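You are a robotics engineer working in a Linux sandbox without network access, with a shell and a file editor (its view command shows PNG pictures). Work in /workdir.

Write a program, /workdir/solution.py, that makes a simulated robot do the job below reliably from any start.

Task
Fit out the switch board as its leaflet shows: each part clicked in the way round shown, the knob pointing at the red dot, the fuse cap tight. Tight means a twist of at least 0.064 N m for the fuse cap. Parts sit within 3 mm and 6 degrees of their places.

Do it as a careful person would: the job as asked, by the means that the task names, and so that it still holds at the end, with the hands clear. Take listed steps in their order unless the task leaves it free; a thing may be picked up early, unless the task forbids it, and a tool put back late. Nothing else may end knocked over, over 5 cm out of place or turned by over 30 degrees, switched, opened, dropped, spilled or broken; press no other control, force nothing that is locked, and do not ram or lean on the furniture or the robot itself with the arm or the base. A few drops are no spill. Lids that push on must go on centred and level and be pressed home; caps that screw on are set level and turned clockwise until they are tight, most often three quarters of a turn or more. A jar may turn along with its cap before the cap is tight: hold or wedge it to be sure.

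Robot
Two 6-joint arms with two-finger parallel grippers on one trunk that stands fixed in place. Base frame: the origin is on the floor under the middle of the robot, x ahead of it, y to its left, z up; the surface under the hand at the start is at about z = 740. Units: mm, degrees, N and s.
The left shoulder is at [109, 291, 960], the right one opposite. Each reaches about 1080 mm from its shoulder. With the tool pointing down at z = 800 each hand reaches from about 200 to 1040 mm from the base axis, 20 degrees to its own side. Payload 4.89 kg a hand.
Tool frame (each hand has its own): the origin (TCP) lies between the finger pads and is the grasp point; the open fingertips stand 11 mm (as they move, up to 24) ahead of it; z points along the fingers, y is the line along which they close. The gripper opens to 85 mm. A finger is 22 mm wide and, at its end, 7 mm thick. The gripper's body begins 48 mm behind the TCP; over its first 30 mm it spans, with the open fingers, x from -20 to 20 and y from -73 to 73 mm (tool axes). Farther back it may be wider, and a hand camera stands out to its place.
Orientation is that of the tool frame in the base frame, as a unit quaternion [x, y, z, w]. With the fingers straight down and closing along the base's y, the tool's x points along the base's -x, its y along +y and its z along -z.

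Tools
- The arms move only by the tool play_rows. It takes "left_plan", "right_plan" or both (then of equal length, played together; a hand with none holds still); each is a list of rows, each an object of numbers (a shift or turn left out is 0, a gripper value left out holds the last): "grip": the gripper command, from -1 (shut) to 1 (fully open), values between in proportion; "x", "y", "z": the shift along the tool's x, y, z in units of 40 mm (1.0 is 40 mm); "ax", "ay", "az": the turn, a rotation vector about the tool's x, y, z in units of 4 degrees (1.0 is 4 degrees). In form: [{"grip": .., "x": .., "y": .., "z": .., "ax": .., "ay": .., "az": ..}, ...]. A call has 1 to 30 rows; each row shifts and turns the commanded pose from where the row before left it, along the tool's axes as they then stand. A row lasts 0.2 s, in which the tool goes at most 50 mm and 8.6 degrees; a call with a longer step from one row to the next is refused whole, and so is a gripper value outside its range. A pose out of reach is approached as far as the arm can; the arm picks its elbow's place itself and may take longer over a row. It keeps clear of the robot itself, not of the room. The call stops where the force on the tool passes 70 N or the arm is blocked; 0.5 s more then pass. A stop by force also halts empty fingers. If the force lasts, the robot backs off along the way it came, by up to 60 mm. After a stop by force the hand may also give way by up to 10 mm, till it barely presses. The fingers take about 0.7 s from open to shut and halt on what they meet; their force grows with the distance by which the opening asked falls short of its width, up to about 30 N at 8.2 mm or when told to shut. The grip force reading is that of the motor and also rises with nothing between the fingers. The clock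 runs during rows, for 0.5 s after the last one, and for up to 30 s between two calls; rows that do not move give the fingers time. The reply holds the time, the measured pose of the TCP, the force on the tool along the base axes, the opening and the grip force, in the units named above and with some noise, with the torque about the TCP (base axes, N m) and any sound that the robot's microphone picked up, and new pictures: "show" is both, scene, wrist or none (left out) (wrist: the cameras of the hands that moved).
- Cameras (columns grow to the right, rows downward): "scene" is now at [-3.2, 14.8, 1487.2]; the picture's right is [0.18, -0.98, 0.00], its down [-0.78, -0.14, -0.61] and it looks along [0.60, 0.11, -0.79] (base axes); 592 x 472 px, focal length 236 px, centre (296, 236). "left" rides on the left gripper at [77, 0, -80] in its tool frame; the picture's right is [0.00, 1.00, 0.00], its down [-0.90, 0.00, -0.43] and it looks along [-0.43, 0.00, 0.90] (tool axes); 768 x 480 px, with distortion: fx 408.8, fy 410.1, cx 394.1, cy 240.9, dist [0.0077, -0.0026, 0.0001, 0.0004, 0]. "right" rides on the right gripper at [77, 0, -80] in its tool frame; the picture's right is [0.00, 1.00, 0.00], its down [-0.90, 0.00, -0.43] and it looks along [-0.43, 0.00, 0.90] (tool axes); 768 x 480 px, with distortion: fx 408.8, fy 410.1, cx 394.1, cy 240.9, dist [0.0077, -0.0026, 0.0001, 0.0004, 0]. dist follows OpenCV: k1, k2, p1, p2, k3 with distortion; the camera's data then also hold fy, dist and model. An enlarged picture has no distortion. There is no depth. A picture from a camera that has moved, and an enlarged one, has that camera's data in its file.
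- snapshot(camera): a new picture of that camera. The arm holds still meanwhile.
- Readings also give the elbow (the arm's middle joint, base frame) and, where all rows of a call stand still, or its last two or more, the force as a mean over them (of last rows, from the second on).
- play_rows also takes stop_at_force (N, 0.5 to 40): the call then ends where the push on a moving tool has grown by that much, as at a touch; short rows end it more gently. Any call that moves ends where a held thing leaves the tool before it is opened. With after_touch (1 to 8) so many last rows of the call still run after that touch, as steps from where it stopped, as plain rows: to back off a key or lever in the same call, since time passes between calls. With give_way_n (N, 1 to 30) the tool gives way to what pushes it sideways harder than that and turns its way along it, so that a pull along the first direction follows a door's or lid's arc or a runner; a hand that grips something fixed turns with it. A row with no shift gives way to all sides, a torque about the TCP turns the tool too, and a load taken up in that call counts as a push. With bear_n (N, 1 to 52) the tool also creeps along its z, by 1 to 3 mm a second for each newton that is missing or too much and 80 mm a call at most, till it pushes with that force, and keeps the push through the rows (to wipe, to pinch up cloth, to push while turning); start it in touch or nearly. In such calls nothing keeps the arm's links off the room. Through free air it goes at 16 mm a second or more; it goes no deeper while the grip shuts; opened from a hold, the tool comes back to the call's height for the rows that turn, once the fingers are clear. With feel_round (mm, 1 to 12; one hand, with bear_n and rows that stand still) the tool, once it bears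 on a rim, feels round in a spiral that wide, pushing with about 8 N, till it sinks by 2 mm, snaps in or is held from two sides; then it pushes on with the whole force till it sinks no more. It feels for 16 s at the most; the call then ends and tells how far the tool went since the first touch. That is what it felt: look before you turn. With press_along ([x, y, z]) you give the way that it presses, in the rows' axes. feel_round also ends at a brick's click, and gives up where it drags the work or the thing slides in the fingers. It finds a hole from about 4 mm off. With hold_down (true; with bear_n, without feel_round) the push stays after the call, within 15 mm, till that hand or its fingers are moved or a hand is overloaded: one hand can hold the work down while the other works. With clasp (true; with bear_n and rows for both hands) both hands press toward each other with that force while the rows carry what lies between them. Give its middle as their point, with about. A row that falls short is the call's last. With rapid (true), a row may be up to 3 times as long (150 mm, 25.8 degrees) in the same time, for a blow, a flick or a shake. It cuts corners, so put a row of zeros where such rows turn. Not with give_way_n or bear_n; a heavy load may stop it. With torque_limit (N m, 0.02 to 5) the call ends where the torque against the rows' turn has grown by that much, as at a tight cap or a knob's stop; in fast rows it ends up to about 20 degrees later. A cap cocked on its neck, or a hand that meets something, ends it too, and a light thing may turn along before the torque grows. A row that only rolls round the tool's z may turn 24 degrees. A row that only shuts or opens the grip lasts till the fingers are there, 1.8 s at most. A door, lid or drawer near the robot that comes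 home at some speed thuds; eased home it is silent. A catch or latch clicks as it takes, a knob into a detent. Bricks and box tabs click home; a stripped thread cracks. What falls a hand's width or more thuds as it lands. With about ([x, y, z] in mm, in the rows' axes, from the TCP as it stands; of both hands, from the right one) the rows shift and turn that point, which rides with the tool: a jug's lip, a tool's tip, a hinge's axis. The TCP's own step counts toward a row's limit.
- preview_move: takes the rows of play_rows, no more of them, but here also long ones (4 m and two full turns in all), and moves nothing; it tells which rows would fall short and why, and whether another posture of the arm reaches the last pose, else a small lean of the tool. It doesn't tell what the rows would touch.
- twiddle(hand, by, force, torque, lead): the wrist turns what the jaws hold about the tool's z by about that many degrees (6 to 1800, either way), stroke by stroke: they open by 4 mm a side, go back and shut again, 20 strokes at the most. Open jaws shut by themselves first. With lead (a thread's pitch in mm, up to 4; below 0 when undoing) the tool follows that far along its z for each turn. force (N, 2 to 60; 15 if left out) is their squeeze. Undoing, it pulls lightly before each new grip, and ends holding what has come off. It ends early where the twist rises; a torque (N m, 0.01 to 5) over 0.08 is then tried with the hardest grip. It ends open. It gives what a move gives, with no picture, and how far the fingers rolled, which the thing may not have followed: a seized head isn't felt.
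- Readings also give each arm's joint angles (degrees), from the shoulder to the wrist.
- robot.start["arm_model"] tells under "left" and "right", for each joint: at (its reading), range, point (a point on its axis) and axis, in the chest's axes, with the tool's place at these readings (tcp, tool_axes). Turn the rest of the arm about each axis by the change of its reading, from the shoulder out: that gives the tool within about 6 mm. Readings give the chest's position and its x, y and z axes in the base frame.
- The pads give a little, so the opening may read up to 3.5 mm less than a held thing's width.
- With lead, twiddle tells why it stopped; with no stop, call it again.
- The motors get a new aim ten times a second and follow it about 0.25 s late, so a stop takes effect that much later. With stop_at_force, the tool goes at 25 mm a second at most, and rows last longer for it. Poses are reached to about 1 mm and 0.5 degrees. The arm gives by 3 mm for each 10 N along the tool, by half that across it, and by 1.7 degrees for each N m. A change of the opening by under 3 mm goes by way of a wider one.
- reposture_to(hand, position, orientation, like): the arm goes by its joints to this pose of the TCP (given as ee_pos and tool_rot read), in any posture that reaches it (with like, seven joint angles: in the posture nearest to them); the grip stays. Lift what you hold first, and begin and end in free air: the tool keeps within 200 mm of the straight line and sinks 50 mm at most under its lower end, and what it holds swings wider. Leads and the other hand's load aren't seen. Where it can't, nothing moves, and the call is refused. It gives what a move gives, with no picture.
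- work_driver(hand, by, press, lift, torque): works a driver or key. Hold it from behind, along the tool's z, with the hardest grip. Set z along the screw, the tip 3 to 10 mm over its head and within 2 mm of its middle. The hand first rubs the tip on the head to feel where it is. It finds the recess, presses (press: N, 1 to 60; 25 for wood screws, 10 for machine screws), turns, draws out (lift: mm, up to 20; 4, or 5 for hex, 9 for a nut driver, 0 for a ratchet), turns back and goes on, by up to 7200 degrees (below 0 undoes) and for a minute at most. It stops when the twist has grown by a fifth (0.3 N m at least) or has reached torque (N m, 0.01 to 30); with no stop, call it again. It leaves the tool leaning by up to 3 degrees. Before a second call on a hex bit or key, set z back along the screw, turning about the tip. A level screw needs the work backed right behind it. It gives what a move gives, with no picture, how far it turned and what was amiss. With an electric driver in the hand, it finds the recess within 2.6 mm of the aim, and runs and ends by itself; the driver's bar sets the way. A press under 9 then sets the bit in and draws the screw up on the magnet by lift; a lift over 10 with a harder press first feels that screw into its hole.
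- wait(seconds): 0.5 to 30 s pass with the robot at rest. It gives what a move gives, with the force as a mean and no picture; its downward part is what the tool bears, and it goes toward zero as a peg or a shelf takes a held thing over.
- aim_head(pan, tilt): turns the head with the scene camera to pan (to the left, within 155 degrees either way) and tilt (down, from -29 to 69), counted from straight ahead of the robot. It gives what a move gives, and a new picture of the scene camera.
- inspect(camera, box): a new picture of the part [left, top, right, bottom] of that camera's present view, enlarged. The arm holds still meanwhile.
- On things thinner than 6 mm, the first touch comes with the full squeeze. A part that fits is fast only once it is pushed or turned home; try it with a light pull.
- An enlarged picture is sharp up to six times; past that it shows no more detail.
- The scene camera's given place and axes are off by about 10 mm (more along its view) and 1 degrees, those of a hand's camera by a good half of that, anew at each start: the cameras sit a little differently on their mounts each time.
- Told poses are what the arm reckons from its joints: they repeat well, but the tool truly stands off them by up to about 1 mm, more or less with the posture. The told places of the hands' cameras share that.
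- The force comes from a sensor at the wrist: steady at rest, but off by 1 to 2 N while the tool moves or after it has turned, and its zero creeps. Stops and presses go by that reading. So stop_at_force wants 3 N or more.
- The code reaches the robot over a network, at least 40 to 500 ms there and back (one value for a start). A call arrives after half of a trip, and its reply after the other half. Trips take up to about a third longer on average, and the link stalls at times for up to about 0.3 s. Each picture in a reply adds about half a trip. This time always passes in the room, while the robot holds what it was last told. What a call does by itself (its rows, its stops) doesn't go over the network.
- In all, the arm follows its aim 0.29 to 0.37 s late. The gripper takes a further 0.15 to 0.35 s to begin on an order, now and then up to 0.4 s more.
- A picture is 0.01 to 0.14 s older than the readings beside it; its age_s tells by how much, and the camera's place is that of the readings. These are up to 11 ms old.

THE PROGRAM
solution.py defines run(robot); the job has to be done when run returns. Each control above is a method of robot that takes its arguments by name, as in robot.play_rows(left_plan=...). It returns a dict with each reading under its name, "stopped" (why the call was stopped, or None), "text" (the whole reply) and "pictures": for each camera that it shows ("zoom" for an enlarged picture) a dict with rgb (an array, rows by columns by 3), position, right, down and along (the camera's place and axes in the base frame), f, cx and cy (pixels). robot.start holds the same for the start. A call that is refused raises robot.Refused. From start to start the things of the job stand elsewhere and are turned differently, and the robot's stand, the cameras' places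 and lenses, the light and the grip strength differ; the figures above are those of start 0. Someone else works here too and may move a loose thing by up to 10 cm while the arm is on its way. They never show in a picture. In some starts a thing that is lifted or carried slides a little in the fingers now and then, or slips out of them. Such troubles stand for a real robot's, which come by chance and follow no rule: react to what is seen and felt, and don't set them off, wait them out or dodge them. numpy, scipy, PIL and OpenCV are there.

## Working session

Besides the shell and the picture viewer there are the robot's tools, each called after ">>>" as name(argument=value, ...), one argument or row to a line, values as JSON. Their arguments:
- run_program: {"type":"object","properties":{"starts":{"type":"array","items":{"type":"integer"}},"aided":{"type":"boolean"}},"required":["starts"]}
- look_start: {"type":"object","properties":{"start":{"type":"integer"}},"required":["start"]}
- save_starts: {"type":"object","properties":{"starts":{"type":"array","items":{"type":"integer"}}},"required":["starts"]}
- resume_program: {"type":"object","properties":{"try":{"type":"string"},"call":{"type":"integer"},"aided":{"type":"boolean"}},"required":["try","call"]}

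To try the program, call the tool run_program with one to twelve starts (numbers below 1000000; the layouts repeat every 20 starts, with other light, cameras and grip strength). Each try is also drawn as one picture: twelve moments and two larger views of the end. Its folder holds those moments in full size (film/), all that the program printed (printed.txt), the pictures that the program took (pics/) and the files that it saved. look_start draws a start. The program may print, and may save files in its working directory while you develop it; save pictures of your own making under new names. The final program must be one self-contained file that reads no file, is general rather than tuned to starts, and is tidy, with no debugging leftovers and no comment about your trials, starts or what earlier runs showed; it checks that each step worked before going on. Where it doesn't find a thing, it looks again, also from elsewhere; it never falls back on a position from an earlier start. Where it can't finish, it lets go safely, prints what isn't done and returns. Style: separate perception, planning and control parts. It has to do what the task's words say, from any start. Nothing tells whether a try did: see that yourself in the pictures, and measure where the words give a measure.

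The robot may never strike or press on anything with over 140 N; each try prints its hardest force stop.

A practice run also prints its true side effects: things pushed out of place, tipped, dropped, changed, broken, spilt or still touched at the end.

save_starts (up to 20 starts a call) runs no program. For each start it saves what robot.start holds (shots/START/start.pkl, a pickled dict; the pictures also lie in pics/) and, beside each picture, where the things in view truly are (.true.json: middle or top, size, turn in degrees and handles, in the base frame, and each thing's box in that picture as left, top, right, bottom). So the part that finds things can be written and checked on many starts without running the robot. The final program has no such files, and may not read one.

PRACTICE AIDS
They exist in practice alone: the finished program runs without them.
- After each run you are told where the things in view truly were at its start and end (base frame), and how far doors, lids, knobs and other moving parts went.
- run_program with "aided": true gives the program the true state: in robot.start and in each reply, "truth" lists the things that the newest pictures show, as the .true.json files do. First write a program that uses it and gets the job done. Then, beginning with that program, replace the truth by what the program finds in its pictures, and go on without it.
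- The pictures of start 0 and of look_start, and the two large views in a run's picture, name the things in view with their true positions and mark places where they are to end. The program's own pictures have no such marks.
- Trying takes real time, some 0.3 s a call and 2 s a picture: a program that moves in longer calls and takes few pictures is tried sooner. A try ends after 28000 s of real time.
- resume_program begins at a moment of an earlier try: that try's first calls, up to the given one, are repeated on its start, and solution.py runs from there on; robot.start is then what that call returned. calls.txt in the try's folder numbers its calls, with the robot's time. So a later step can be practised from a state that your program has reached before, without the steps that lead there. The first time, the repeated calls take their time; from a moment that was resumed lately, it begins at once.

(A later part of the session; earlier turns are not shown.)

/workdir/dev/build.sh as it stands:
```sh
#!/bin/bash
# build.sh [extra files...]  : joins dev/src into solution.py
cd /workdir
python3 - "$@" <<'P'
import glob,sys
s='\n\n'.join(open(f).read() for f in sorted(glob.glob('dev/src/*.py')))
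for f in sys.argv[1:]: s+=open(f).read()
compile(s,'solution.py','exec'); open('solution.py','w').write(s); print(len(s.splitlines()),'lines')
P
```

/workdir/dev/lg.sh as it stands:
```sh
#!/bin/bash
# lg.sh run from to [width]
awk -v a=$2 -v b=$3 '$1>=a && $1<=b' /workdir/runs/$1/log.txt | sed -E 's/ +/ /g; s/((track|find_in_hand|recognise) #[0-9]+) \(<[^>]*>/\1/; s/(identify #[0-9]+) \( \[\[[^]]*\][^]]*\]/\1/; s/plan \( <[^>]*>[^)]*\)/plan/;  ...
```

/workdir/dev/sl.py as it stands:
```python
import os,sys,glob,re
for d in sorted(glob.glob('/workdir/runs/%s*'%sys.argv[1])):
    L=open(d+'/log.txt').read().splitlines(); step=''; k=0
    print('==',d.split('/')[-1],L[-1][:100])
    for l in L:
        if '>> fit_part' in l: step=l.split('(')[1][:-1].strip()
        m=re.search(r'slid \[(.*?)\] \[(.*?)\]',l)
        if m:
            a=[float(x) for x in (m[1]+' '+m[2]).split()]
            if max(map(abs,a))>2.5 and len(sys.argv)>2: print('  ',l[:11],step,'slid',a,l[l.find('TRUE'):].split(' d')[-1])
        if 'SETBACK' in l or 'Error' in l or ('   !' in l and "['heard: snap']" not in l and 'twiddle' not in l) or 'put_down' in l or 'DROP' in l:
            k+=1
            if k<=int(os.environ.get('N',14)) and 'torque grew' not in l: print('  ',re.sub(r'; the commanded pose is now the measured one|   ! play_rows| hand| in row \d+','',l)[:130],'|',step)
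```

```bash
cd /workdir && N=14 python3 dev/sl.py 030; dev/lg.sh 030_start65 220 262 220
```

```text
== 030_start65  333  741.7 END 14 12 0 cpu 54
    181  385.8 SETBACK the power switch is not where it was seen [783.4 262.6 762. ] | power switch
223 ! play_rows ['heard: snap']
223 feel (L [[636.4 59.2 819.9] y1.2 t0.0] 22.00) -> True at [ 0.2 0.2 10.9] [-0. -0.1 -0.1] F[-0.3, 0.1, 2.2] 
224 press ( L blank module) -> -0.09 
224 >> fit_part ( socket module)
224 plan -> (T(socket module s1 w45 o57 [[480.6 174. 777.9] y111.5 t0.0] [[670.2 59.9 830.5] y1.2 t0.0]) True) 
226 recognise #38 v54) -> <socket module [480.9 174.2 740. ] y-68.5 t0.0 s1.14> TRUE socket module d[-0.1 0.2 -0. ] y-68.0 t0 chkTrue 
226 plan -> (T(socket module s1 w45 o57 [[480.9 174.2 777.9] y111.5 t0.0] [[670.2 59.9 830.5] y1.2 t0.0]) True) 
228 feel (L [[480.9 174.2 777.9] y111.5 t0.0] 5) -> False at [-0.2 -0.4 -0.8] [-0.1 -0.1 0.5] F[0.0, -0.2, 0.1] 
229 grasp (L <socket module [-0.3 0. 37.1] y-180.0 t180.0 s1.00> 45) -> None 44.7 
233 find_in_hand #39 v56) -> <socket module [ 0.9 0.4 37.2] y-180.3 t179.8 s0.92> slid [1.1 0.4 0.1] [-0. 0.2 -0.3] TRUE socket module d[-0.2 0. -0.2] y-178.0 t0 
233 track #40 (v55 v56)) -> <P [693.4 25.5 740.1] y-178.8 t0.0 s0.86> TRUE P d[-0.6 -0.5 10.1] y-179.0 t0 
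233 confirm_board (<P [693.4 25.5 740.1] y-178.8 t0.0 s1.00> (v55 v56)) -> <P [693.4 25.5 740.1] y-178.8 t0.0 s0.86> 
233 aim ( L socket module) -> [[670.9 59.6 812.4] y1.0 t0.2] 
236 feel (L [[670.9 59.6 809.4] y1.0 t0.2] 6 2.50) -> True at [ 0.1 -0.1 9.4] [-0.2 -0.1 -0. ] F[0.1, 0.1, 0.5] 
236 lower ( L socket module [[670.9 59.6 812.4] y1.0 t0.2]) -> 6.4 
241 ! play_rows ['heard: snap']
241 feel (L [[670.1 60. 819.9] y1.2 t0.0] 22.00) -> True at [-0.6 0.1 10.7] [0.4 0. 0. ] F[-0.9, -0.4, 2.1] 
242 press ( L socket module) -> -0.32 
242 >> fit_part ( face plate)
242 plan -> (T(face plate s-1 w23.6 o35.6 [[ 716.4 -301. 776.4] y68.9 t0.3] [[693.3 25.5 837.5] y1.2 t0.0]) True) 
245 recognise #41 v57) -> <face plate [ 715.7 -301.1 756.1] y68.9 t0.0 s0.85> TRUE face plate d[-0.3 -0.1 0.6] y-111.0 t0 chkTrue 
245 plan -> (T(face plate s-1 w23.6 o35.6 [[ 715.7 -301.1 777.5] y68.9 t0.0] [[693.3 25.5 837.5] y1.2 t0.0]) True) 
247 feel (R [[ 715.7 -301.1 777.5] y68.9 t0.0] 5) -> False at [-0.6 0.4 -0.4] [ 0.3 -0.1 -0.3] F[-0.3, -0.3, 0.0] 
248 grasp (R <face plate [ 0.2 0. 21. ] y0.0 t180.0 s1.00> 23.60) -> None 23.7 
251 find_in_hand #42 v58) -> <face plate [ 0.4 0.1 21.7] y-0.2 t179.4 s0.84> slid [0.2 0.1 0.7] [-0.2 0.6 -0.2] TRUE face plate d[-0.6 0.1 -0.3] y-179.0 t0 
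251 track #43 (v58 v58)) -> <P [693.8 26.3 740. ] y-178.8 t0.0 s0.81> TRUE P d[-0.2 0.3 10. ] y-179.0 t0 
251 confirm_board (<P [693.4 25.5 740.1] y-178.8 t0.0 s1.00> (v58 v58)) -> <P [693.8 26.3 740. ] y-178.8 t0.0 s0.81> 
251 aim ( R face plate) -> [[694. 26.2 818.8] y1.0 t0.6] 
254 feel (R [[694. 26.2 815.8] y1.0 t0.6] 6 2.50) -> True at [-0.3 0.5 16. ] [0. 0.2 0.1] F[-0.4, 0.1, 0.5] 
254 lower ( R face plate [[694. 26.2 818.8] y1.0 t0.6]) -> 13.0 
259 feel (R [[693.8 26.3 822.3] y1.2 t0.0] 15.00) -> True at [ 0. -0.3 17.5] [-0.2 0.2 0. ] F[1.1, 0.2, 1.1] 
260 rub (R) -> None 
262 ! play_rows ['heard: snap']
262 feel (R [[693.8 26.3 822.3] y1.2 t0.0] 15.00) -> True at [ 0.3 -0.2 7.4] [-0.4 0.1 -0.1] F[0.2, -0.6, 2.3] 
```

```bash
cd /workdir && dev/lg.sh 029_start65 220 232 260; tail -n 8 runs/029_start65/calls.txt | cut -c1-400; dev/build.sh dev/debug.py dev/drops.py
```

```text
220 ! play_rows ['heard: snap']
220 feel (L [[636.3 59.2 819.7] y1.2 t0.0] 22.00) -> True at [ 1.1 0.2 11.3] [ 0.2 0. -0.1] F[-0.1, -0.1, 1.9] 
221 press ( L blank module) -> 0.27 
221 >> fit_part ( socket module)
221 plan -> (T(socket module s1 w45 o57 [[480.9 174. 777.9] y111.4 t0.0] [[670.1 59.9 830.3] y1.2 t0.0]) True) 
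223 recognise #37 v53) -> <socket module [480.9 174. 740. ] y-68.5 t0.0 s1.14> TRUE socket module d[-0.2 0. -0. ] y-68.0 t0 chkTrue 
223 plan -> (T(socket module s1 w45 o57 [[480.8 174. 777.9] y111.5 t0.0] [[670.1 59.9 830.3] y1.2 t0.0]) True) 
225 feel (L [[480.8 174. 777.9] y111.5 t0.0] 5) -> False at [0.4 0.3 0.1] [-0.3 -0.1 -0. ] F[0.3, -0.1, 0.2] 
226 grasp (L <socket module [ 0.1 0. 38. ] y-180.0 t180.0 s1.00> 45) -> None 44.7 
228 ! play_rows ['heard: thud', 'stopped in row 10 (left hand): the held thing left the tool']
230 Traceback (most recent call last):
230 END 9 9 0 cpu 57
223 487.1 s inspect
224 489.0 s play_rows
225 491.3 s play_rows
226 493.4 s play_rows
227 495.2 s play_rows
228 498.0 s play_rows
229 499.6 s play_rows
230 503.3 s play_rows
2209 lines
```

>>> run_program(
  starts=[40,41,42,43],
  aided=true,
)

```text
start 40: the program ran to its end; ended at 2053 s after 841 calls; force stops 0; side effects: none; picture: runs/031_start40/film.png
truly, at the start (base frame, mm): mounting panel middle [549.0, 69.0, 768.0], turned 174.0 degrees; white fuse middle [533.0, -225.0, 760.0], turned -90.0 degrees; light switch middle [569.0, 417.0, 762.0], turned -11.0 degrees; light switch middle [540.0, 313.0, 762.0], turned -90.0 degrees; light switch middle [735.0, 386.0, 762.0], turned 146.0 degrees; light switch middle [710.0, 238.0, 762.0], turned 107.0 degrees; fan regulator middle [425.0, 458.0, 760.0], turned 179.0 degrees; fuse holder middle [593.0, 253.0, 763.0], turned -78.0 degrees; indicator lamp middle [402.0, 224.0, 757.0], turned 73.0 degrees; power switch middle [600.0, 309.0, 762.0], turned -15.0 degrees; socket module middle [717.0, 489.0, 756.0], turned -84.0 degrees; blank module middle [383.0, 313.0, 756.0], turned 165.0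 degrees; fuse cap middle [530.0, -336.0, 753.0], turned -171.0 degrees; face plate middle [706.0, -277.0, 760.0], turned -84.0 degrees; regulator knob middle [428.0, -148.0, 747.0], turned -143.0 degrees; white parts tray middle [628.0, 340.0, 747.0], turned -90.0 degrees
truly, at the end (base frame, mm): mounting panel middle [549.0, 69.0, 768.0], turned 174.0 degrees; light switch middle [557.0, 32.0, 793.0], turned 174.0 degrees; light switch middle [579.0, 30.0, 793.0], turned 174.0 degrees; light switch middle [534.0, 34.0, 793.0], turned 174.0 degrees; light switch middle [602.0, 28.0, 793.0], turned 174.0 degrees; fan regulator middle [501.0, 38.0, 795.0], turned 174.0 degrees; fuse holder middle [608.0, 98.0, 794.0], turned 174.0 degrees; indicator lamp middle [542.0, 198.0, 762.0], turned -1.0 degrees; power switch middle [564.0, 102.0, 793.0], turned 174.0 degrees; socket module middle [620.0, 192.0, 756.0], turned 77.0 degrees; blank module middle [497.0, 109.0, 791.0], turned 174.0 degrees; fuse cap middle [508.0, -328.0, 753.0], turned -119.0 degrees; face plate middle [549.0, 69.0, 801.0], turned -6.0 degrees; regulator knob middle [501.0, 38.0, 815.0], turned 174.0 degrees; green duster middle [548.0, 604.0, 753.0], its own corners [[502.0, 544.0, 746.0], [515.0, 552.0, 753.0], [489.0, 569.0, 747.0], [545.0, 537.0, 753.0]], 29% lying open; yellow cloth middle [568.0, -502.0, 759.0], its own corners [[665.0, -576.0, 741.0], [621.0, -481.0, 741.0], [455.0, -411.0, 741.0], [594.0, -498.0, 787.0]], 27% lying open

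start 41: the program ran to its end; ended at 2187 s after 935 calls; force stops 1, the hardest at 70 N; side effects: none; picture: runs/031_start41/film.png
truly, at the start (base frame, mm): mounting panel middle [677.0, 6.0, 768.0], turned -93.0 degrees; white fuse middle [583.0, -275.0, 760.0], turned -90.0 degrees; light switch middle [395.0, 264.0, 758.0], turned -169.0 degrees; light switch middle [590.0, 263.0, 762.0], turned -90.0 degrees; light switch middle [674.0, 317.0, 762.0], turned -90.0 degrees; light switch middle [661.0, 217.0, 762.0], turned -19.0 degrees; fan regulator middle [791.0, 377.0, 764.0], turned -7.0 degrees; fuse holder middle [509.0, 139.0, 759.0], turned -76.0 degrees; indicator lamp middle [612.0, 445.0, 757.0], turned -98.0 degrees; power switch middle [739.0, 302.0, 762.0], turned 100.0 degrees; socket module middle [584.0, 349.0, 760.0], turned 71.0 degrees; blank module middle [461.0, 268.0, 756.0], turned 67.0 degrees; fuse cap middle [564.0, -310.0, 753.0], turned -166.0 degrees; face plate middle [718.0, -275.0, 760.0], turned -90.0 degrees; regulator knob middle [446.0, -124.0, 747.0], turned 41.0 degrees; white parts tray middle [678.0, -275.0, 749.0], turned -90.0 degrees
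truly, at the end (base frame, mm): mounting panel middle [677.0, 5.0, 768.0], turned -93.0 degrees; light switch middle [712.0, -8.0, 793.0], turned -93.0 degrees; light switch middle [715.0, 37.0, 793.0], turned -93.0 degrees; light switch middle [713.0, 15.0, 793.0], turned -93.0 degrees; light switch middle [716.0, 60.0, 793.0], turned -93.0 degrees; fan regulator middle [707.0, -41.0, 807.0], turned -93.0 degrees; fuse holder middle [646.0, 64.0, 794.0], turned -93.0 degrees; indicator lamp middle [605.0, 392.0, 762.0], turned 72.0 degrees; power switch middle [643.0, 19.0, 793.0], turned -93.0 degrees; socket module middle [641.0, -15.0, 791.0], turned -93.0 degrees; blank module middle [640.0, -49.0, 791.0], turned 87.0 degrees; fuse cap middle [564.0, -310.0, 753.0], turned -166.0 degrees; face plate middle [677.0, 6.0, 810.0], turned -94.0 degrees; regulator knob middle [485.0, -76.0, 747.0], turned -90.0 degrees; green duster middle [598.0, 554.0, 753.0], its own corners [[552.0, 494.0, 746.0], [565.0, 502.0, 753.0], [539.0, 519.0, 747.0], [595.0, 487.0, 753.0]], 29% lying open; yellow cloth middle [618.0, -552.0, 759.0], its own corners [[715.0, -626.0, 741.0], [671.0, -531.0, 741.0], [505.0, -461.0, 741.0], [644.0, -548.0, 787.0]], 27% lying open

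start 42: the program ran to its end; ended at 2147 s after 956 calls; force stops 0; side effects: none; picture: runs/031_start42/film.png
truly, at the start (base frame, mm): mounting panel middle [629.0, 22.0, 768.0], turned -178.0 degrees; white fuse middle [520.0, -230.0, 760.0], turned -91.0 degrees; light switch middle [421.0, 457.0, 758.0], turned -70.0 degrees; light switch middle [557.0, 311.0, 762.0], turned -90.0 degrees; light switch middle [647.0, 366.0, 762.0], turned -20.0 degrees; light switch middle [624.0, 260.0, 762.0], turned -90.0 degrees; fan regulator middle [516.0, 494.0, 760.0], turned -70.0 degrees; fuse holder middle [359.0, 233.0, 759.0], turned 102.0 degrees; indicator lamp middle [641.0, 527.0, 757.0], turned -82.0 degrees; power switch middle [624.0, 313.0, 762.0], turned -90.0 degrees; socket module middle [707.0, 177.0, 756.0], turned 19.0 degrees; blank module middle [558.0, 176.0, 756.0], turned -65.0 degrees; fuse cap middle [501.0, -268.0, 753.0], turned 158.0 degrees; face plate middle [697.0, -295.0, 760.0], turned 2.0 degrees; regulator knob middle [505.0, -135.0, 751.0], turned -17.0 degrees; white parts tray middle [628.0, 340.0, 747.0], turned -90.0 degrees
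truly, at the end (base frame, mm): mounting panel middle [629.0, 22.0, 768.0], turned -178.0 degrees; light switch middle [619.0, -14.0, 793.0], turned -178.0 degrees; light switch middle [664.0, -12.0, 793.0], turned -178.0 degrees; light switch middle [642.0, -13.0, 793.0], turned -178.0 degrees; light switch middle [687.0, -12.0, 793.0], turned -178.0 degrees; fan regulator middle [585.0, -15.0, 795.0], turned -179.0 degrees; fuse holder middle [684.0, 59.0, 794.0], turned -178.0 degrees; indicator lamp middle [662.0, 58.0, 792.0], turned -178.0 degrees; power switch middle [639.0, 57.0, 793.0], turned -178.0 degrees; socket module middle [605.0, 56.0, 791.0], turned -178.0 degrees; blank module middle [572.0, 55.0, 791.0], turned -178.0 degrees; fuse cap middle [684.0, 59.0, 819.0], turned 48.0 degrees; face plate middle [598.0, -130.0, 782.0], turned -27.0 degrees; regulator knob middle [395.0, 2.0, 747.0], turned 180.0 degrees; green duster middle [548.0, 604.0, 753.0], its own corners [[502.0, 544.0, 746.0], [515.0, 552.0, 753.0], [489.0, 569.0, 747.0], [545.0, 537.0, 753.0]], 29% lying open; yellow cloth middle [568.0, -502.0, 759.0], its own corners [[665.0, -576.0, 741.0], [621.0, -481.0, 741.0], [455.0, -411.0, 741.0], [594.0, -498.0, 787.0]], 27% lying open

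start 43: the program ran to its end; ended at 1426 s after 677 calls; force stops 0; side effects: none; picture: runs/031_start43/film.png
truly, at the start (base frame, mm): mounting panel middle [705.0, 11.0, 768.0], turned -90.0 degrees; white fuse middle [579.0, -285.0, 760.0], turned -84.0 degrees; light switch middle [654.0, 447.0, 758.0], turned 135.0 degrees; light switch middle [571.0, 260.0, 762.0], turned -76.0 degrees; light switch middle [674.0, 317.0, 762.0], turned -90.0 degrees; light switch middle [668.0, 193.0, 762.0], turned -112.0 degrees; fan regulator middle [918.0, 296.0, 760.0], turned -49.0 degrees; fuse holder middle [574.0, 325.0, 763.0], turned -173.0 degrees; indicator lamp middle [411.0, 366.0, 757.0], turned -163.0 degrees; power switch middle [684.0, 243.0, 762.0], turned 114.0 degrees; socket module middle [551.0, -38.0, 756.0], turned 74.0 degrees; blank module middle [511.0, 269.0, 756.0], turned -4.0 degrees; fuse cap middle [552.0, -340.0, 753.0], turned 53.0 degrees; face plate middle [743.0, -327.0, 760.0], turned 160.0 degrees; regulator knob middle [483.0, -237.0, 747.0], turned -54.0 degrees; white parts tray middle [678.0, 290.0, 747.0], turned -90.0 degrees
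truly, at the end (base frame, mm): mounting panel middle [740.0, 13.0, 768.0], turned -90.0 degrees; light switch middle [775.0, 25.0, 793.0], turned -90.0 degrees; light switch middle [775.0, 70.0, 793.0], turned -90.0 degrees; light switch middle [775.0, 47.0, 793.0], turned -90.0 degrees; light switch middle [773.0, 3.0, 808.0], turned -90.0 degrees; fan regulator middle [775.0, -31.0, 795.0], turned -90.0 degrees; fuse holder middle [705.0, 69.0, 794.0], turned -90.0 degrees; indicator lamp middle [705.0, 47.0, 792.0], turned 90.0 degrees; power switch middle [705.0, 24.0, 793.0], turned -90.0 degrees; socket module middle [705.0, -10.0, 791.0], turned -90.0 degrees; blank module middle [706.0, -43.0, 791.0], turned -90.0 degrees; fuse cap middle [705.0, 69.0, 816.0], turned -110.0 degrees; face plate middle [740.0, 13.0, 801.0], turned 90.0 degrees; regulator knob middle [775.0, -31.0, 815.0], turned -89.0 degrees; green duster middle [598.0, 554.0, 753.0], its own corners [[552.0, 494.0, 746.0], [565.0, 502.0, 753.0], [539.0, 519.0, 747.0], [595.0, 487.0, 753.0]], 29% lying open; yellow cloth middle [618.0, -552.0, 759.0], its own corners [[715.0, -626.0, 741.0], [671.0, -531.0, 741.0], [505.0, -461.0, 741.0], [644.0, -548.0, 787.0]], 27% lying open
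```

```bash
cd /workdir && for s in 40 41 42 43; do echo == $s; grep -E "SETBACK|DROP|Traceback|Error|>> fit_part|stopped" runs/031_start$s/log.txt | awk '{$2="";print}' | cut -c1-130 | awk '/fit_part/{k=$0; sub(/^[0-9]+ +/,"",k); if(k==last) next; last=k} {print}' | grep -v "left the tool"; done
```

```text
== 40
51  >> fit_part ( light switch)
112  DROP 0 20
113  SETBACK the light switch slipped from the grip [734.8 386. 784.1]
158  >> fit_part ( fan regulator)
164  DROP 10 21
165  SETBACK the fan regulator slipped from the grip [479.9 155.2 813.4]
197  >> fit_part ( indicator lamp)
203  DROP 9 21
204  SETBACK the indicator lamp slipped from the grip [492.8 163.8 817.2]
231  SETBACK the fingers cannot get at the power switch [546.9 195.1 754. ]
252  SETBACK the fingers cannot get at the power switch [546.7 192. 754. ]
292  SETBACK no indicator lamp is to be found
292  SETBACK GAVE UP no indicator lamp is to be found
292  >> fit_part ( fuse holder)
298  DROP -1 25
299  SETBACK the fuse holder slipped from the grip [334.7 128.6 779.3]
328  SETBACK the fuse holder was not heard to click
347  >> fit_part ( power switch)
353  DROP 0 33
354  SETBACK the power switch slipped from the grip [599.9 308.9 784.2]
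401  >> fit_part ( blank module)
407  DROP 0 17
408  SETBACK the blank module slipped from the grip [383.3 312.5 779.8]
426  SETBACK the blank module slipped from the grip [432.9 300.4 772.5]
484  >> fit_part ( socket module)
490  DROP 13 24
491  SETBACK the socket module slipped from the grip [583. 212.7 815.5]
541  SETBACK the socket module is not where it was seen [620.6 192.2 756. ]
554  SETBACK the socket module is not where it was seen [620.4 191.9 756. ]
591  SETBACK no socket module is to be found
591  SETBACK GAVE UP no socket module is to be found
591  >> fit_part ( face plate)
598  SETBACK the face plate slipped from the grip [ 706.8 -276.9 754. ]
612  DROP -1 21
613  SETBACK the face plate slipped from the grip [ 707.3 -277.2 778. ]
644  SETBACK the face plate was not heard to click
664  >> fit_part ( fuse)
674  SETBACK the fuse is not where it was seen [ 548.6 -225.1 760. ]
689  SETBACK the fuse is not where it was seen [ 548.6 -225.1 760. ]
704  SETBACK the fuse is not where it was seen [ 548.6 -225.1 760. ]
757  SETBACK no fuse is to be found
757  SETBACK GAVE UP no fuse is to be found
758  >> fit_part ( fuse cap)
764  DROP -1 22
765  SETBACK the fuse cap slipped from the grip [ 530.6 -336.4 778.9]
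806  SETBACK no fuse cap is to be found
806  SETBACK still lost
806  SETBACK still lost
806  SETBACK GAVE UP still lost
806  >> fit_part ( regulator knob)
812  DROP 2 17
813  SETBACK the regulator knob slipped from the grip [ 429.9 -143.8 769.8]
== 41
51  >> fit_part ( light switch)
112  DROP -1 22
113  SETBACK the light switch slipped from the grip [394.5 263.1 779.5]
136  >> fit_part ( fan regulator)
142  DROP 14 22
143  SETBACK the fan regulator slipped from the grip [733.1 75. 815.2]
179  SETBACK no fan regulator is to be found
179  SETBACK still lost
179  SETBACK still lost
179  SETBACK GAVE UP still lost
179  >> fit_part ( indicator lamp)
185  DROP 2 21
186  SETBACK the indicator lamp slipped from the grip [612.8 424.8 792.7]
227  SETBACK no indicator lamp is to be found
227  SETBACK still lost
227  SETBACK still lost
227  SETBACK GAVE UP still lost
227  >> fit_part ( fuse holder)
233  DROP 0 15
234  SETBACK the fuse holder slipped from the grip [507.9 138.7 780.6]
293  SETBACK the fuse holder was not heard to click
312  >> fit_part ( power switch)
318  DROP -1 37
319  SETBACK the power switch slipped from the grip [738.6 302. 784.6]
344  >> fit_part ( blank module)
350  DROP -1 21
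351  SETBACK the blank module slipped from the grip [461.4 267.8 779.7]
374  >> fit_part ( socket module)
380  DROP -1 33
381  SETBACK the socket module slipped from the grip [581.6 343.3 784. ]
406  >> fit_part ( face plate)
413  DROP 1 17
414  SETBACK the face plate slipped from the grip [ 716.7 -259.7 786.2]
449  SETBACK the face plate does not sit in its place
511  SETBACK the face plate does not sit in its place
566  ! play_rows ['stops so far: 1, the hardest at 70 N', 'stopped in row 26 (left hand): the force on the tool passed its limit a
573  SETBACK the face plate does not sit in its place
573  SETBACK GAVE UP the face plate does not sit in its place
574  >> fit_part ( fuse)
585  SETBACK the fuse is not where it was seen [ 565.8 -274.4 760. ]
600  SETBACK the fuse is not where it was seen [ 565.8 -274.4 760. ]
615  SETBACK the fuse is not where it was seen [ 565.8 -274.4 760. ]
656  SETBACK no fuse is to be found
656  SETBACK GAVE UP no fuse is to be found
656  >> fit_part ( fuse cap)
661  SETBACK the fingers met something on their way to the fuse cap
673  SETBACK the fingers met something on their way to the fuse cap
685  SETBACK the fingers met something on their way to the fuse cap
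697  SETBACK the fingers met something on their way to the fuse cap
697  SETBACK GAVE UP the fingers met something on their way to the fuse cap
698  >> fit_part ( regulator knob)
704  DROP 0 28
705  SETBACK the regulator knob slipped from the grip [ 446.1 -124.1 765.6]
786  SETBACK the mounting panel is not where it was seen
858  SETBACK the mounting panel is not where it was seen
929  SETBACK the mounting panel is not where it was seen
929  SETBACK GAVE UP the mounting panel is not where it was seen
== 42
51  >> fit_part ( light switch)
112  DROP 0 25
113  SETBACK the light switch slipped from the grip [420.5 456.1 779. ]
157  >> fit_part ( fan regulator)
163  DROP 7 25
164  SETBACK the fan regulator slipped from the grip [538.2 317.9 826.2]
211  >> fit_part ( indicator lamp)
217  DROP -1 25
218  SETBACK the indicator lamp slipped from the grip [640.4 527. 779.7]
243  >> fit_part ( fuse holder)
249  DROP -1 22
250  SETBACK the fuse holder slipped from the grip [358.6 232.3 779.8]
294  >> fit_part ( power switch)
301  DROP -1 24
302  SETBACK the power switch slipped from the grip [623.5 313.3 784.4]
327  >> fit_part ( blank module)
333  DROP 2 20
334  SETBACK the blank module slipped from the grip [557. 175.7 780.1]
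365  >> fit_part ( socket module)
371  DROP 6 36
372  SETBACK the socket module slipped from the grip [707.4 177.6 780. ]
403  >> fit_part ( face plate)
410  DROP 7 18
411  SETBACK the face plate slipped from the grip [652.3 -93.9 815.3]
458  SETBACK no face plate is to be found
458  SETBACK still lost
458  SETBACK still lost
458  SETBACK GAVE UP still lost
458  >> fit_part ( fuse)
465  DROP 12 19
466  SETBACK the fuse slipped from the grip [626.2 -45. 822.8]
549  SETBACK the fuse is not where it was seen [ 520.4 -230.8 760. ]
558  SETBACK the fuse is not where it was seen [ 520.4 -230.8 760. ]
567  SETBACK the fuse is not where it was seen [ 520.4 -230.8 760. ]
567  SETBACK GAVE UP the fuse is not where it was seen
568  >> fit_part ( fuse cap)
574  DROP 5 20
575  SETBACK the fuse cap slipped from the grip [ 565.7 -150.8 810.9]
657  SETBACK the mounting panel is not where it was seen
727  SETBACK the mounting panel is not where it was seen
813  SETBACK the fuse cap was not heard to click
813  SETBACK GAVE UP the fuse cap was not heard to click
815  >> fit_part ( regulator knob)
822  DROP -1 33
823  SETBACK the regulator knob slipped from the grip [ 504.6 -135.1 778.9]
907  SETBACK the regulator knob was not heard to click
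935  SETBACK the knob does not point at the red dot
950  SETBACK the mounting panel is not where it was seen
950  SETBACK GAVE UP the mounting panel is not where it was seen
== 43
51  >> fit_part ( light switch)
60  SETBACK the mounting panel is not where it was seen
155  DROP 10 17
156  SETBACK the light switch slipped from the grip [660.2 37.6 809.5]
192  SETBACK no light switch is to be found
192  SETBACK still lost
192  SETBACK still lost
192  SETBACK GAVE UP still lost
192  >> fit_part ( fan regulator)
198  DROP -1 24
199  SETBACK the fan regulator slipped from the grip [918.9 296.7 779.9]
230  SETBACK the fan regulator was not heard to click
248  >> fit_part ( indicator lamp)
254  DROP 3 21
255  SETBACK the indicator lamp slipped from the grip [453.5 320.5 807.3]
300  >> fit_part ( fuse holder)
306  DROP -1 23
307  SETBACK the fuse holder slipped from the grip [575.2 325.1 783.9]
332  >> fit_part ( power switch)
338  DROP 0 37
339  SETBACK the power switch slipped from the grip [683.8 243.4 783.8]
365  >> fit_part ( blank module)
371  DROP 0 22
372  SETBACK the blank module slipped from the grip [511.3 269.5 780.2]
397  >> fit_part ( socket module)
403  DROP 0 36
404  SETBACK the socket module slipped from the grip [551. -38.2 780.7]
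436  >> fit_part ( face plate)
443  DROP 0 19
444  SETBACK the face plate slipped from the grip [ 742.5 -327.2 780.3]
478  SETBACK the face plate does not sit in its place
559  >> fit_part ( fuse)
565  DROP 0 20
566  SETBACK the fuse slipped from the grip [ 578.2 -285.9 784.5]
575  SETBACK the fuse is not where it was seen [ 579.5 -286.5 760. ]
584  SETBACK the fuse is not where it was seen [ 579.5 -286.5 760. ]
593  SETBACK the fuse is not where it was seen [ 579.5 -286.5 760. ]
593  SETBACK GAVE UP the fuse is not where it was seen
594  >> fit_part ( fuse cap)
600  DROP 0 21
601  SETBACK the fuse cap slipped from the grip [ 551.5 -340.4 780.2]
633  ! twiddle ['fingers rolled: 534.0', 'strokes: 6', 'stopped: the twist at the wrist rose to the torque asked for']
636  ! play_rows ['stopped in row 4 (right hand): the torque grew by the amount asked; the commanded pose is now the measured one'
638  >> fit_part ( regulator knob)
644  DROP 2 19
645  SETBACK the regulator knob slipped from the grip [ 507.8 -220.9 784.1]
```

```bash
cd /workdir && sed -n 1,420p dev/src/30_perception.py
```

```text
# =============================================================================
# Perception
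# =============================================================================


class Camera:
    """What is learnt of a hand and its camera."""

    def __init__(self):
        self.level = np.eye(4)      # from the poses that the arm tells to those over the table
        self.mount = np.eye(4)      # the camera's error on its mount
        self.balance = np.ones(3)   # against its colour cast


class View:
    """An undistorted picture of a hand camera."""

    def __init__(self, picture, camera, tool, opening):
        self.camera, self.told_tool, self.fingers = camera, tool, finger_solids(opening)
        self.told = shift(*picture["position"])
        axes = np.array([picture["right"], picture["down"], picture["along"]]).T
        self.told[:3, :3] = Rotation.from_matrix(axes).as_matrix()
        self.focal = picture["f"]
        self.centre = np.array([picture["cx"], picture["cy"]]) - 0.5
        self.image = cv2.GaussianBlur(np.asarray(picture["rgb"], np.float32), (0, 0), 0.7)
        self.size = np.array(self.image.shape[1::-1])
        grain = np.median(np.linalg.norm(self.image[::4, 2:] - self.image[::4, :-2], axis=2)) / 2
        self.faint = max(2.0, 2.5 * grain)      # the slope of an edge that is just made out
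        self.covers = []                        # things that may hide others
        self._edgels = None

    @property
    def pose(self):
        return self.camera.level @ self.told @ self.camera.mount

    @property
    def tool(self):
        return self.camera.level @ self.told_tool

    @property
    def eye(self):
        return self.pose[:3, 3]

    def project(self, points):
        pose = self.pose
        local = (points - pose[:3, 3]) @ pose[:3, :3]
        return self.centre + self.focal * local[..., :2] / np.maximum(local[..., 2:], 1.0)

    def on_level(self, pixels, height):
        """The points at a given height that lie behind some pixels."""
        rays = np.c_[(pixels - self.centre) / self.focal, np.ones(len(pixels))] @ self.pose[:3, :3].T
        return self.eye + rays * (height - self.eye[2]) / np.minimum(rays[:, 2:], -1e-3)

    def scale(self, point):
        """Pixels to the mm at a point."""
        return self.focal / np.linalg.norm(point - self.eye)

    def sees(self, points, but=None):
        """Which points are in the picture and not hidden, other than by the shape `but`."""
        pixels = self.project(points)
        seen = ((pixels > 3) & (pixels < self.size - 4)).all(1)
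        index, back = np.flatnonzero(seen), inverse(self.tool)
        local, eye = carry(back, points[index]), carry(back, self.eye)
        hidden = [solid.hides(local, eye) for solid in self.fingers]
        hidden += [thing.hides(points[index], self.eye) for thing in self.covers
                   if thing.kind.shape is not but]
        seen[index] = ~np.any(hidden, axis=0)
        return seen

    def colours(self, points):
        return sample(self.image, self.project(points)) * self.camera.balance

    @property
    def edgels(self):
        """The picture's edge pixels: places, tangents and strengths from 0 to 1."""
        if self._edgels is None:
            dx, dy = (cv2.Sobel(self.image, cv2.CV_32F, *order) for order in ((1, 0), (0, 1)))
            v, u = np.nonzero(cv2.Canny(np.int16(4 * dx), np.int16(4 * dy), 14 * self.faint,
                                        28 * self.faint, L2gradient=True))
            dx, dy = dx[v, u] / 8, dy[v, u] / 8
            angle = 0.5 * np.arctan2(2 * (dx * dy).sum(1), (dx * dx - dy * dy).sum(1))
            slope = np.sqrt((dx * dx + dy * dy).sum(1))
            self._edgels = (np.c_[u, v].astype(float), np.c_[-np.sin(angle), np.cos(angle)],
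                            slope / (slope + self.faint))
        return self._edgels


def sample(image, pixels):
    """The image's values at pixels of any array shape."""
    flat = np.float32(pixels).reshape(-1, 2)
    padded = np.zeros((len(flat) // 512 + 1, 512, 2), np.float32)
    padded.reshape(-1, 2)[:len(flat)] = flat
    values = cv2.remap(image, padded, None, cv2.INTER_LINEAR).reshape(-1, image.shape[2])
    return values[:len(flat)].reshape(*pixels.shape[:-1], image.shape[2])


def doubled(tangents):
    """Directions with their angles doubled, so that opposite ones are equal."""
    x, y = np.moveaxis(unit(tangents), -1, 0)
    return np.stack([x * x - y * y, 2 * x * y], axis=-1)


def splat(cells, tangents, weights, size):
    """A two-channel image of oriented strokes."""
    index = np.round(cells).astype(int)
    inside = ((index >= 0) & (index < size)).all(1)
    flat = index[inside, 1] * size[0] + index[inside, 0]
    values = (doubled(tangents) * weights[:, None])[inside]
    channels = [np.bincount(flat, values[:, c], size[0] * size[1]) for c in (0, 1)]
    return np.float32(np.stack(channels, -1)).reshape(size[1], size[0], 2)


def ridges(strokes, width):
    """Strokes blurred to ridges whose crests are 1 at the most."""
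    blurred = cv2.GaussianBlur(strokes, (0, 0), width) * np.float32(width * np.sqrt(2 * np.pi))
    return blurred / np.maximum(cv2.magnitude(blurred[..., 0], blurred[..., 1]), 1)[..., None]


def visible_outline(shape, pose, view):
    """Points, tangents and lengths of the edges that a view should show of a shape."""
    index = shape.outline(carry(inverse(pose), view.eye))
    index = index[view.sees(carry(pose, shape.points[index]), but=shape)]
    return carry(pose, shape.points[index]), shape.tangents[index] @ pose[:3, :3].T, shape.lengths[index]


def match_edges(view, points, tangents, reach):
    """The picture's edges within `reach` mm of the points: pixels, normals and strengths."""
    pixels = view.project(points)
    along = unit(view.project(points + 0.1 * tangents) - pixels)
    normals = along[:, ::-1] * [-1, 1]
    half = max(1.5, reach * view.scale(points.mean(0)))
    offsets = np.arange(-np.ceil(half) - 1, np.ceil(half) + 1.1, 0.5)
    lines = pixels[:, None] + offsets[:, None] * normals[:, None]
    profile = sum(sample(view.image, lines + side * along[:, None]) for side in (-1.2, 0, 1.2)) / 3
    slope = np.linalg.norm(profile[:, 2:] - profile[:, :-2], axis=2)
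    before, here, after = slope[:, :-2], slope[:, 1:-1], slope[:, 2:]
    strength = np.where((here >= before) & (here > after), here ** 2 / (here ** 2 + view.faint ** 2), 0)
    merit = strength * here ** 0.3 * np.exp(-0.8 * (offsets[2:-2] / half) ** 2)
    peaks = (np.arange(len(points)), merit.argmax(1))
    bend = np.minimum(before - 2 * here + after, -1e-6)
    found = offsets[2:-2][peaks[1]] + 0.25 * np.clip(((before - after) / bend)[peaks], -1, 1)
    return pixels + found[:, None] * normals, normals, strength[peaks]


def fit(shape, pose, views, freedom, reaches, axes=None):
    """Draws a shape's pose onto the edges in the views.

    `freedom` tells how far it may be off along and about the three axes of
    `axes`, by default those of the base through the shape's middle.
    """
    axes = shift(*carry(pose, shape.middle)) if axes is None else axes
    local, step = inverse(axes) @ pose, np.zeros(6)
    stiffness = np.diag(1 / np.square(freedom))
    for reach in reaches:
        rows, gaps, weights, blurs = [], [], [], []
        for view in views:
            points, tangents, lengths = visible_outline(shape, pose, view)
            if len(points) < 8:
                continue
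            pixels, normals, strengths = match_edges(view, points, tangents, reach)
            across = unit(np.cross(tangents, points - view.eye))
            base = view.project(points)
            gain = ((view.project(points + across) - base) * normals).sum(1)
            gaps.append(((pixels - base) * normals).sum(1) / np.where(np.abs(gain) < 0.05, 1, gain))
            across = across @ axes[:3, :3]
            levers = carry(inverse(axes), points) - step[:3]
            rows.append(np.c_[across, np.radians(np.cross(levers, across))])
            blur = max(0.12, 0.4 / view.scale(points.mean(0)))
            weights.append(strengths * lengths / 10 / blur ** 2)
            blurs.append(np.full(len(points), max(blur, reach / 4)))
        if not rows:
            break
        rows, gaps, weights, blurs = map(np.concatenate, (rows, gaps, weights, blurs))
        change = np.zeros(6)
        for slack in (3, 1.5, 1, 1):
            weighted = rows.T * weights / (1 + ((gaps - rows @ change) / (slack * blurs)) ** 2)
            change = np.linalg.solve(weighted @ rows + stiffness, weighted @ gaps - stiffness @ step)
        step += change
        pose = axes @ motion(step) @ local
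    return pose


def scan(shape, pose, views, steps, tolerance, axes=None):
    """The pose, of those that lie `steps` off the given one, that has most edges under it."""
    axes = shift(*carry(pose, shape.middle)) if axes is None else axes
    moves = np.tile(np.eye(4), (len(steps), 1, 1))
    moves[:, :3, :3] = Rotation.from_rotvec(steps[:, 3:], degrees=True).as_matrix()
    moves[:, :3, 3] = steps[:, :3]
    moves = axes @ moves @ inverse(axes)
    merit = -1e-6 * np.abs(steps).sum(1)
    for view in views:
        points, tangents, lengths = visible_outline(shape, pose, view)
        if len(points) < 8:
            continue
        every = slice(None, None, len(points) // 100 + 1)
        edges = ridges(splat(*view.edgels, view.size), max(1.0, tolerance * view.scale(points.mean(0))))
        for batch in np.array_split(np.arange(len(steps)), len(steps) // 2000 + 1):
            turns = moves[batch, :3, :3].transpose(0, 2, 1)
            moved = points[every] @ turns + moves[batch, None, :3, 3]
            pixels = view.project(moved)
            directions = doubled(view.project(moved + tangents[every] @ turns) - pixels)
            merit[batch] += (sample(edges, pixels) * directions).sum(2) @ lengths[every] * every.step
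    return moves[merit.argmax()] @ pose


def lattice(**spans):
    """All steps (x, y, z, rx, ry, rz) within the spans, each given as (limit, stride)."""
    ranges = [spans.get(name, (0, 1)) for name in ("x", "y", "z", "rx", "ry", "rz")]
    grids = [np.arange(-(limit // stride), limit // stride + 1) * stride for limit, stride in ranges]
    return np.stack(np.meshgrid(*grids), -1).reshape(-1, 6).astype(float)


def support(shape, pose, views, slack=0.5):
    """The share of a shape's expected edges that the views bear out."""
    found, expected = 0.0, 10.0
    for view in views:
        points, tangents, lengths = visible_outline(shape, pose, view)
        if len(points) >= 8:
            pixels, _, strengths = match_edges(view, points, tangents, slack)
            gaps = np.linalg.norm(pixels - view.project(points), axis=1)
            width = max(1.0, slack * view.scale(points.mean(0)))
            found += (lengths * strengths / (1 + (gaps / width) ** 4)).sum()
            expected += lengths.sum()
    return found / expected


def clutter(shape, pose, views):
    """The length of the clear edges seen on a shape where it has none, for each mm of its own."""
    stray, own = 0.0, 10.0
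    for view in views:
        spots = view.project(carry(pose, shape.spots[visible_spots(shape, pose, view)]))
        if len(spots) < 8:
            continue
        sight = carry(inverse(pose), view.eye) - shape.points
        facing = np.maximum((sight * shape.left).sum(1), (sight * shape.right).sum(1)) > 0
        points, steps = shape.points[facing], shape.tangents[facing] * shape.lengths[facing, None] / 3
        edges = view.project(carry(pose, np.vstack([points - steps, points, points + steps])))
        pixels, _, strengths = view.edgels
        pixels = pixels[(strengths > 0.75) & ((pixels > edges.min(0)) & (pixels < edges.max(0))).all(1)]
        scale = view.scale(carry(pose, shape.middle))
        to_edge, to_spot = (cKDTree(known).query(pixels)[0] / scale for known in (edges, spots))
        stray += ((to_edge > max(1, 2 / scale)) & (to_spot < 2.2)).sum() / scale
        own += visible_outline(shape, pose, view)[2].sum()
    return stray / own


def tint(colours):
    """Lightness and two chroma values, scaled so that 1 is a clear difference."""
    level = colours.mean(-1)
    return np.stack([np.log(level + 20) / 0.4,
                     (colours[..., 0] - colours[..., 1]) / (level + 40) / 0.25,
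                     (colours[..., 1] - colours[..., 2]) / (level + 40) / 0.3], -1)


def visible_spots(shape, pose, view):
    index = shape.surface(carry(inverse(pose), view.eye))
    return index[view.sees(carry(pose, shape.spots[index]), but=shape)]


def rarity(labels):
    """Weights, 1 in all, that let small patches count beside large ones."""
    _, group, counts = np.unique(labels, return_inverse=True, return_counts=True)
    weights = np.maximum(counts[group], 6) ** -0.6
    return weights / weights.sum()


def discord(shape, pose, views):
    """How badly the views' colours disagree with a shape, from 0 to 1, allowing for glare."""
    costs = []
    for view in views:
        index = visible_spots(shape, pose, view)
        if len(index) < 8:
            continue
        upward = np.clip(shape.spot_normals[index] @ pose[2, :3], 0, 1)
        colours = shape.spot_colours[index]
        weights = rarity(colours @ [1, 2, 4] + 0.5 * (upward > 0.7))
        glares = np.array([0, 0.12, 0.25, 0.4])
        lit = colours * (0.62 + 0.38 * upward[:, None])
        expected = lit + (255 - lit) * (glares[:, None] * (upward > 0.7))[..., None]
        gaps = tint(view.colours(carry(pose, shape.spots[index]))) - tint(expected)
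        gaps[..., 0] -= np.clip(np.median(gaps[..., 0], axis=1, keepdims=True), -1.3, 0.6)
        squares = (gaps ** 2).sum(-1)
        costs.append(((squares / (1 + squares)) @ weights + 0.1 * glares).min())
    return np.mean(costs) if costs else 1.0


PLAIN = 0.5     # the likeness of a top that has no pattern, or is not seen


def likeness(shape, pose, views):
    """How well the pattern on a shape's top correlates with the views."""
    values = []
    for view in views:
        index = visible_spots(shape, pose, view)
        index = index[shape.spot_normals[index, 2] > 0.9]
        colours = shape.spot_colours[index]
        if len(index) >= 8 and np.ptp(colours, axis=0).any():
            weights = rarity(colours @ [1, 2, 4])
            expected, seen = (tints - weights @ tints for tints in (
                tint(0.8 * colours + 30), tint(view.colours(carry(pose, shape.spots[index])))))
            values.append(weights @ (expected * seen).sum(1) / np.sqrt(
                weights @ (expected ** 2).sum(1) * (weights @ (seen ** 2).sum(1) + 0.03)))
    return np.mean(values) if values else PLAIN


def best(things):
    return max(filter(None, things), key=lambda thing: thing.score, default=None)


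def judged(kind, pose, views, slack=0.5):
    """A thing with its score: near 1 where the views show just that, near 0 where they do not."""
    shape = kind.shape
    score = support(shape, pose, views, slack) - 0.8 * discord(shape, pose, views)
    score += 0.6 * (likeness(shape, pose, views) - PLAIN)
    return Thing(kind, pose, score - (0.7 * clutter(shape, pose, views) if kind in FAMILY else 0))


def best_views(views, point, count=3, but=None):
    """The views that show the surroundings of a point best."""
    probes = point + np.array([[0, 0, 0], [15, 0, 0], [-15, 0, 0], [0, 15, 0], [0, -15, 0]])
    merits = [view.sees(probes, but).mean() ** 3 * view.scale(point) * unit(view.eye - point)[2]
              for view in views]
    return [views[i] for i in np.argsort(merits)[::-1][:count] if merits[i] > 0.15 * max(merits)]


class Plan:
    """A part of the table as several views show it from above, level by level."""

    def __init__(self, views, low, high, cell):
        self.views, self.low, self.cell = views, np.array(low[:2], float), cell
        self.size = ((np.array(high[:2]) - self.low) / cell).astype(int) + 1
        self._levels = {}

    def points(self, height, stride=1):
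        v, u = np.mgrid[:self.size[1]:stride, :self.size[0]:stride]
        return np.dstack([self.low + np.dstack([u, v]) * self.cell, np.full(u.shape, float(height))])

    def coverage(self, view, height):
        points = self.points(height, 4)
        seen = np.float32(view.sees(points.reshape(-1, 3))).reshape(points.shape[:2])
        return cv2.resize(seen, tuple(self.size))

    def edges(self, height):
        """The views' mean edges on a level; those that truly lie there coincide."""
        height = 3 * round(height / 3)
        if height not in self._levels:
            total, count = 0.0, 0.0
            for view in self.views:
                pixels, tangents, strengths = view.edgels
                start = view.on_level(pixels, height)[:, :2]
                strokes = (view.on_level(pixels + tangents, height)[:, :2] - start) / self.cell
                drawn = splat((start - self.low) / self.cell, strokes,
                              strengths * np.linalg.norm(strokes, axis=1), self.size)
                seen = self.coverage(view, height)[..., None]
                total, count = total + ridges(drawn, 0.8) * seen, count + seen
            self._levels[height] = np.float32(total / np.maximum(count, 1))
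        return self._levels[height]

    def places(self, shape, rest, floor, period, least):
        """Where the top of a shape, lying as `rest`, may be: (merit, pose), best first."""
        index = shape.outline(carry(inverse(rest), [0, 0, 2000]))
        points, tangents = carry(rest, shape.points[index]), shape.tangents[index] @ rest[:3, :3].T
        top = np.abs(points[:, 2] - np.percentile(points[:, 2], 60, method="nearest")) < 7
        points, tangents, lengths = points[top], tangents[top], shape.lengths[index][top]
        half = int(np.linalg.norm(points[:, :2], axis=1).max() / self.cell) + 1
        edges = self.edges(floor + np.median(points[:, 2]))
        padded = np.pad(edges, ((half, half), (half, half), (0, 0)))
        merit, yaws = np.zeros(self.size[::-1], np.float32), np.zeros(self.size[::-1])
        for yaw in np.linspace(0, period, int(np.radians(period) * half / 2) + 1, endpoint=False):
            turn = frame(yaw=yaw)
            pattern = splat(carry(turn, points)[:, :2] / self.cell + half, carry(turn, tangents)[:, :2],
                            lengths / lengths.sum(), (2 * half + 1,) * 2)
            response = cv2.matchTemplate(padded, pattern, cv2.TM_CCORR)
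            yaws[response > merit] = yaw
            merit = np.maximum(merit, response)
        spread = points[:, :2] / np.ptp(points[:, :2], axis=0)
        sides = np.round(bearing(spread.T) / 90).astype(int) % 4

        def all_round(pose):
            found = sample(edges, (carry(pose, points)[:, :2] - self.low) / self.cell)
            agreement = (found * doubled(tangents @ pose[:2, :3].T)).sum(1)
            shares = np.bincount(sides, agreement, 4) / np.maximum(np.bincount(sides, minlength=4), 1)
            return (shares.mean() + shares.min()) / 2

        peaks = np.argwhere((merit == ndimage.maximum_filter(merit, 5)) & (merit > least))
        peaks = sorted(map(tuple, peaks), key=lambda peak: -merit[peak])[:800]
        poses = [frame((*(self.low + np.array([u, v]) * self.cell), floor), yaws[v, u]) for v, u in peaks]
        places = sorted(((all_round(pose), pose @ rest) for pose in poses), key=lambda place: -place[0])
        return [place for place in places if place[0] > least]


FLAT = (20, 20, 0.02, 0.01, 0.01, 20)       # freedoms of a thing that lies flat on a known floor
PROPPED = (20, 20, 6, 5, 5, 20)             # and of one that may lie askew
LIKELY, PLAUSIBLE, SURE = 0.3, 0.42, 0.55   # scores of things
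LOW_FLOOR = TABLE + TRAY_FLOOR / 2          # stands for the table and the trays alike
BOARD_FLOORS = tuple(TABLE + height for height in (BASE_HEIGHT, PANEL_HEIGHT, PANEL_HEIGHT + 10))


def find_large(kind, plan, floor, freedom=FLAT, others=(), rounds=1):
    """The likeliest place, apart from others, of the board, the plate or a tray; or None."""
    shape, found = kind.shape, []
    places = [pose for _, pose in plan.places(shape, resting(shape), floor, 180, 0.05)
              if all(np.linalg.norm(pose[:3, 3] - other.middle) > 150 for other in others)]
    for pose in places[:5]:
        views = best_views(plan.views, carry(pose, shape.middle), 4, but=shape) or plan.views
        for turn in (0,) if 180 in kind.turns else (0, 180):
            fitted = fit(shape, pose @ frame(yaw=turn), views, freedom, np.repeat((9, 6, 4, 2.5, 1.5), rounds))
            found.append(judged(kind, fitted, views, 2))
    return best(found)


def find_leaflet(views):
    """The leaflet, which faces the robot from the back of the table."""
    def fitted(pose):
        pose = fit(shape, pose, views, FLAT, (8, 5, 3))
        return Thing(LEAFLET, pose, support(shape, pose, views, 2))

    shape, steps = LEAFLET.shape, lattice(x=(70, 7), y=(140, 7), rz=(8, 2))
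    rough = best(fitted(scan(shape, frame((x, 0, TABLE), -90), views, steps, 5)) for x in (870, 1000, 1130))
    return best(fitted(rough.pose @ shift(x=count * PICTURE_PITCH)) for count in range(-3, 4))
```

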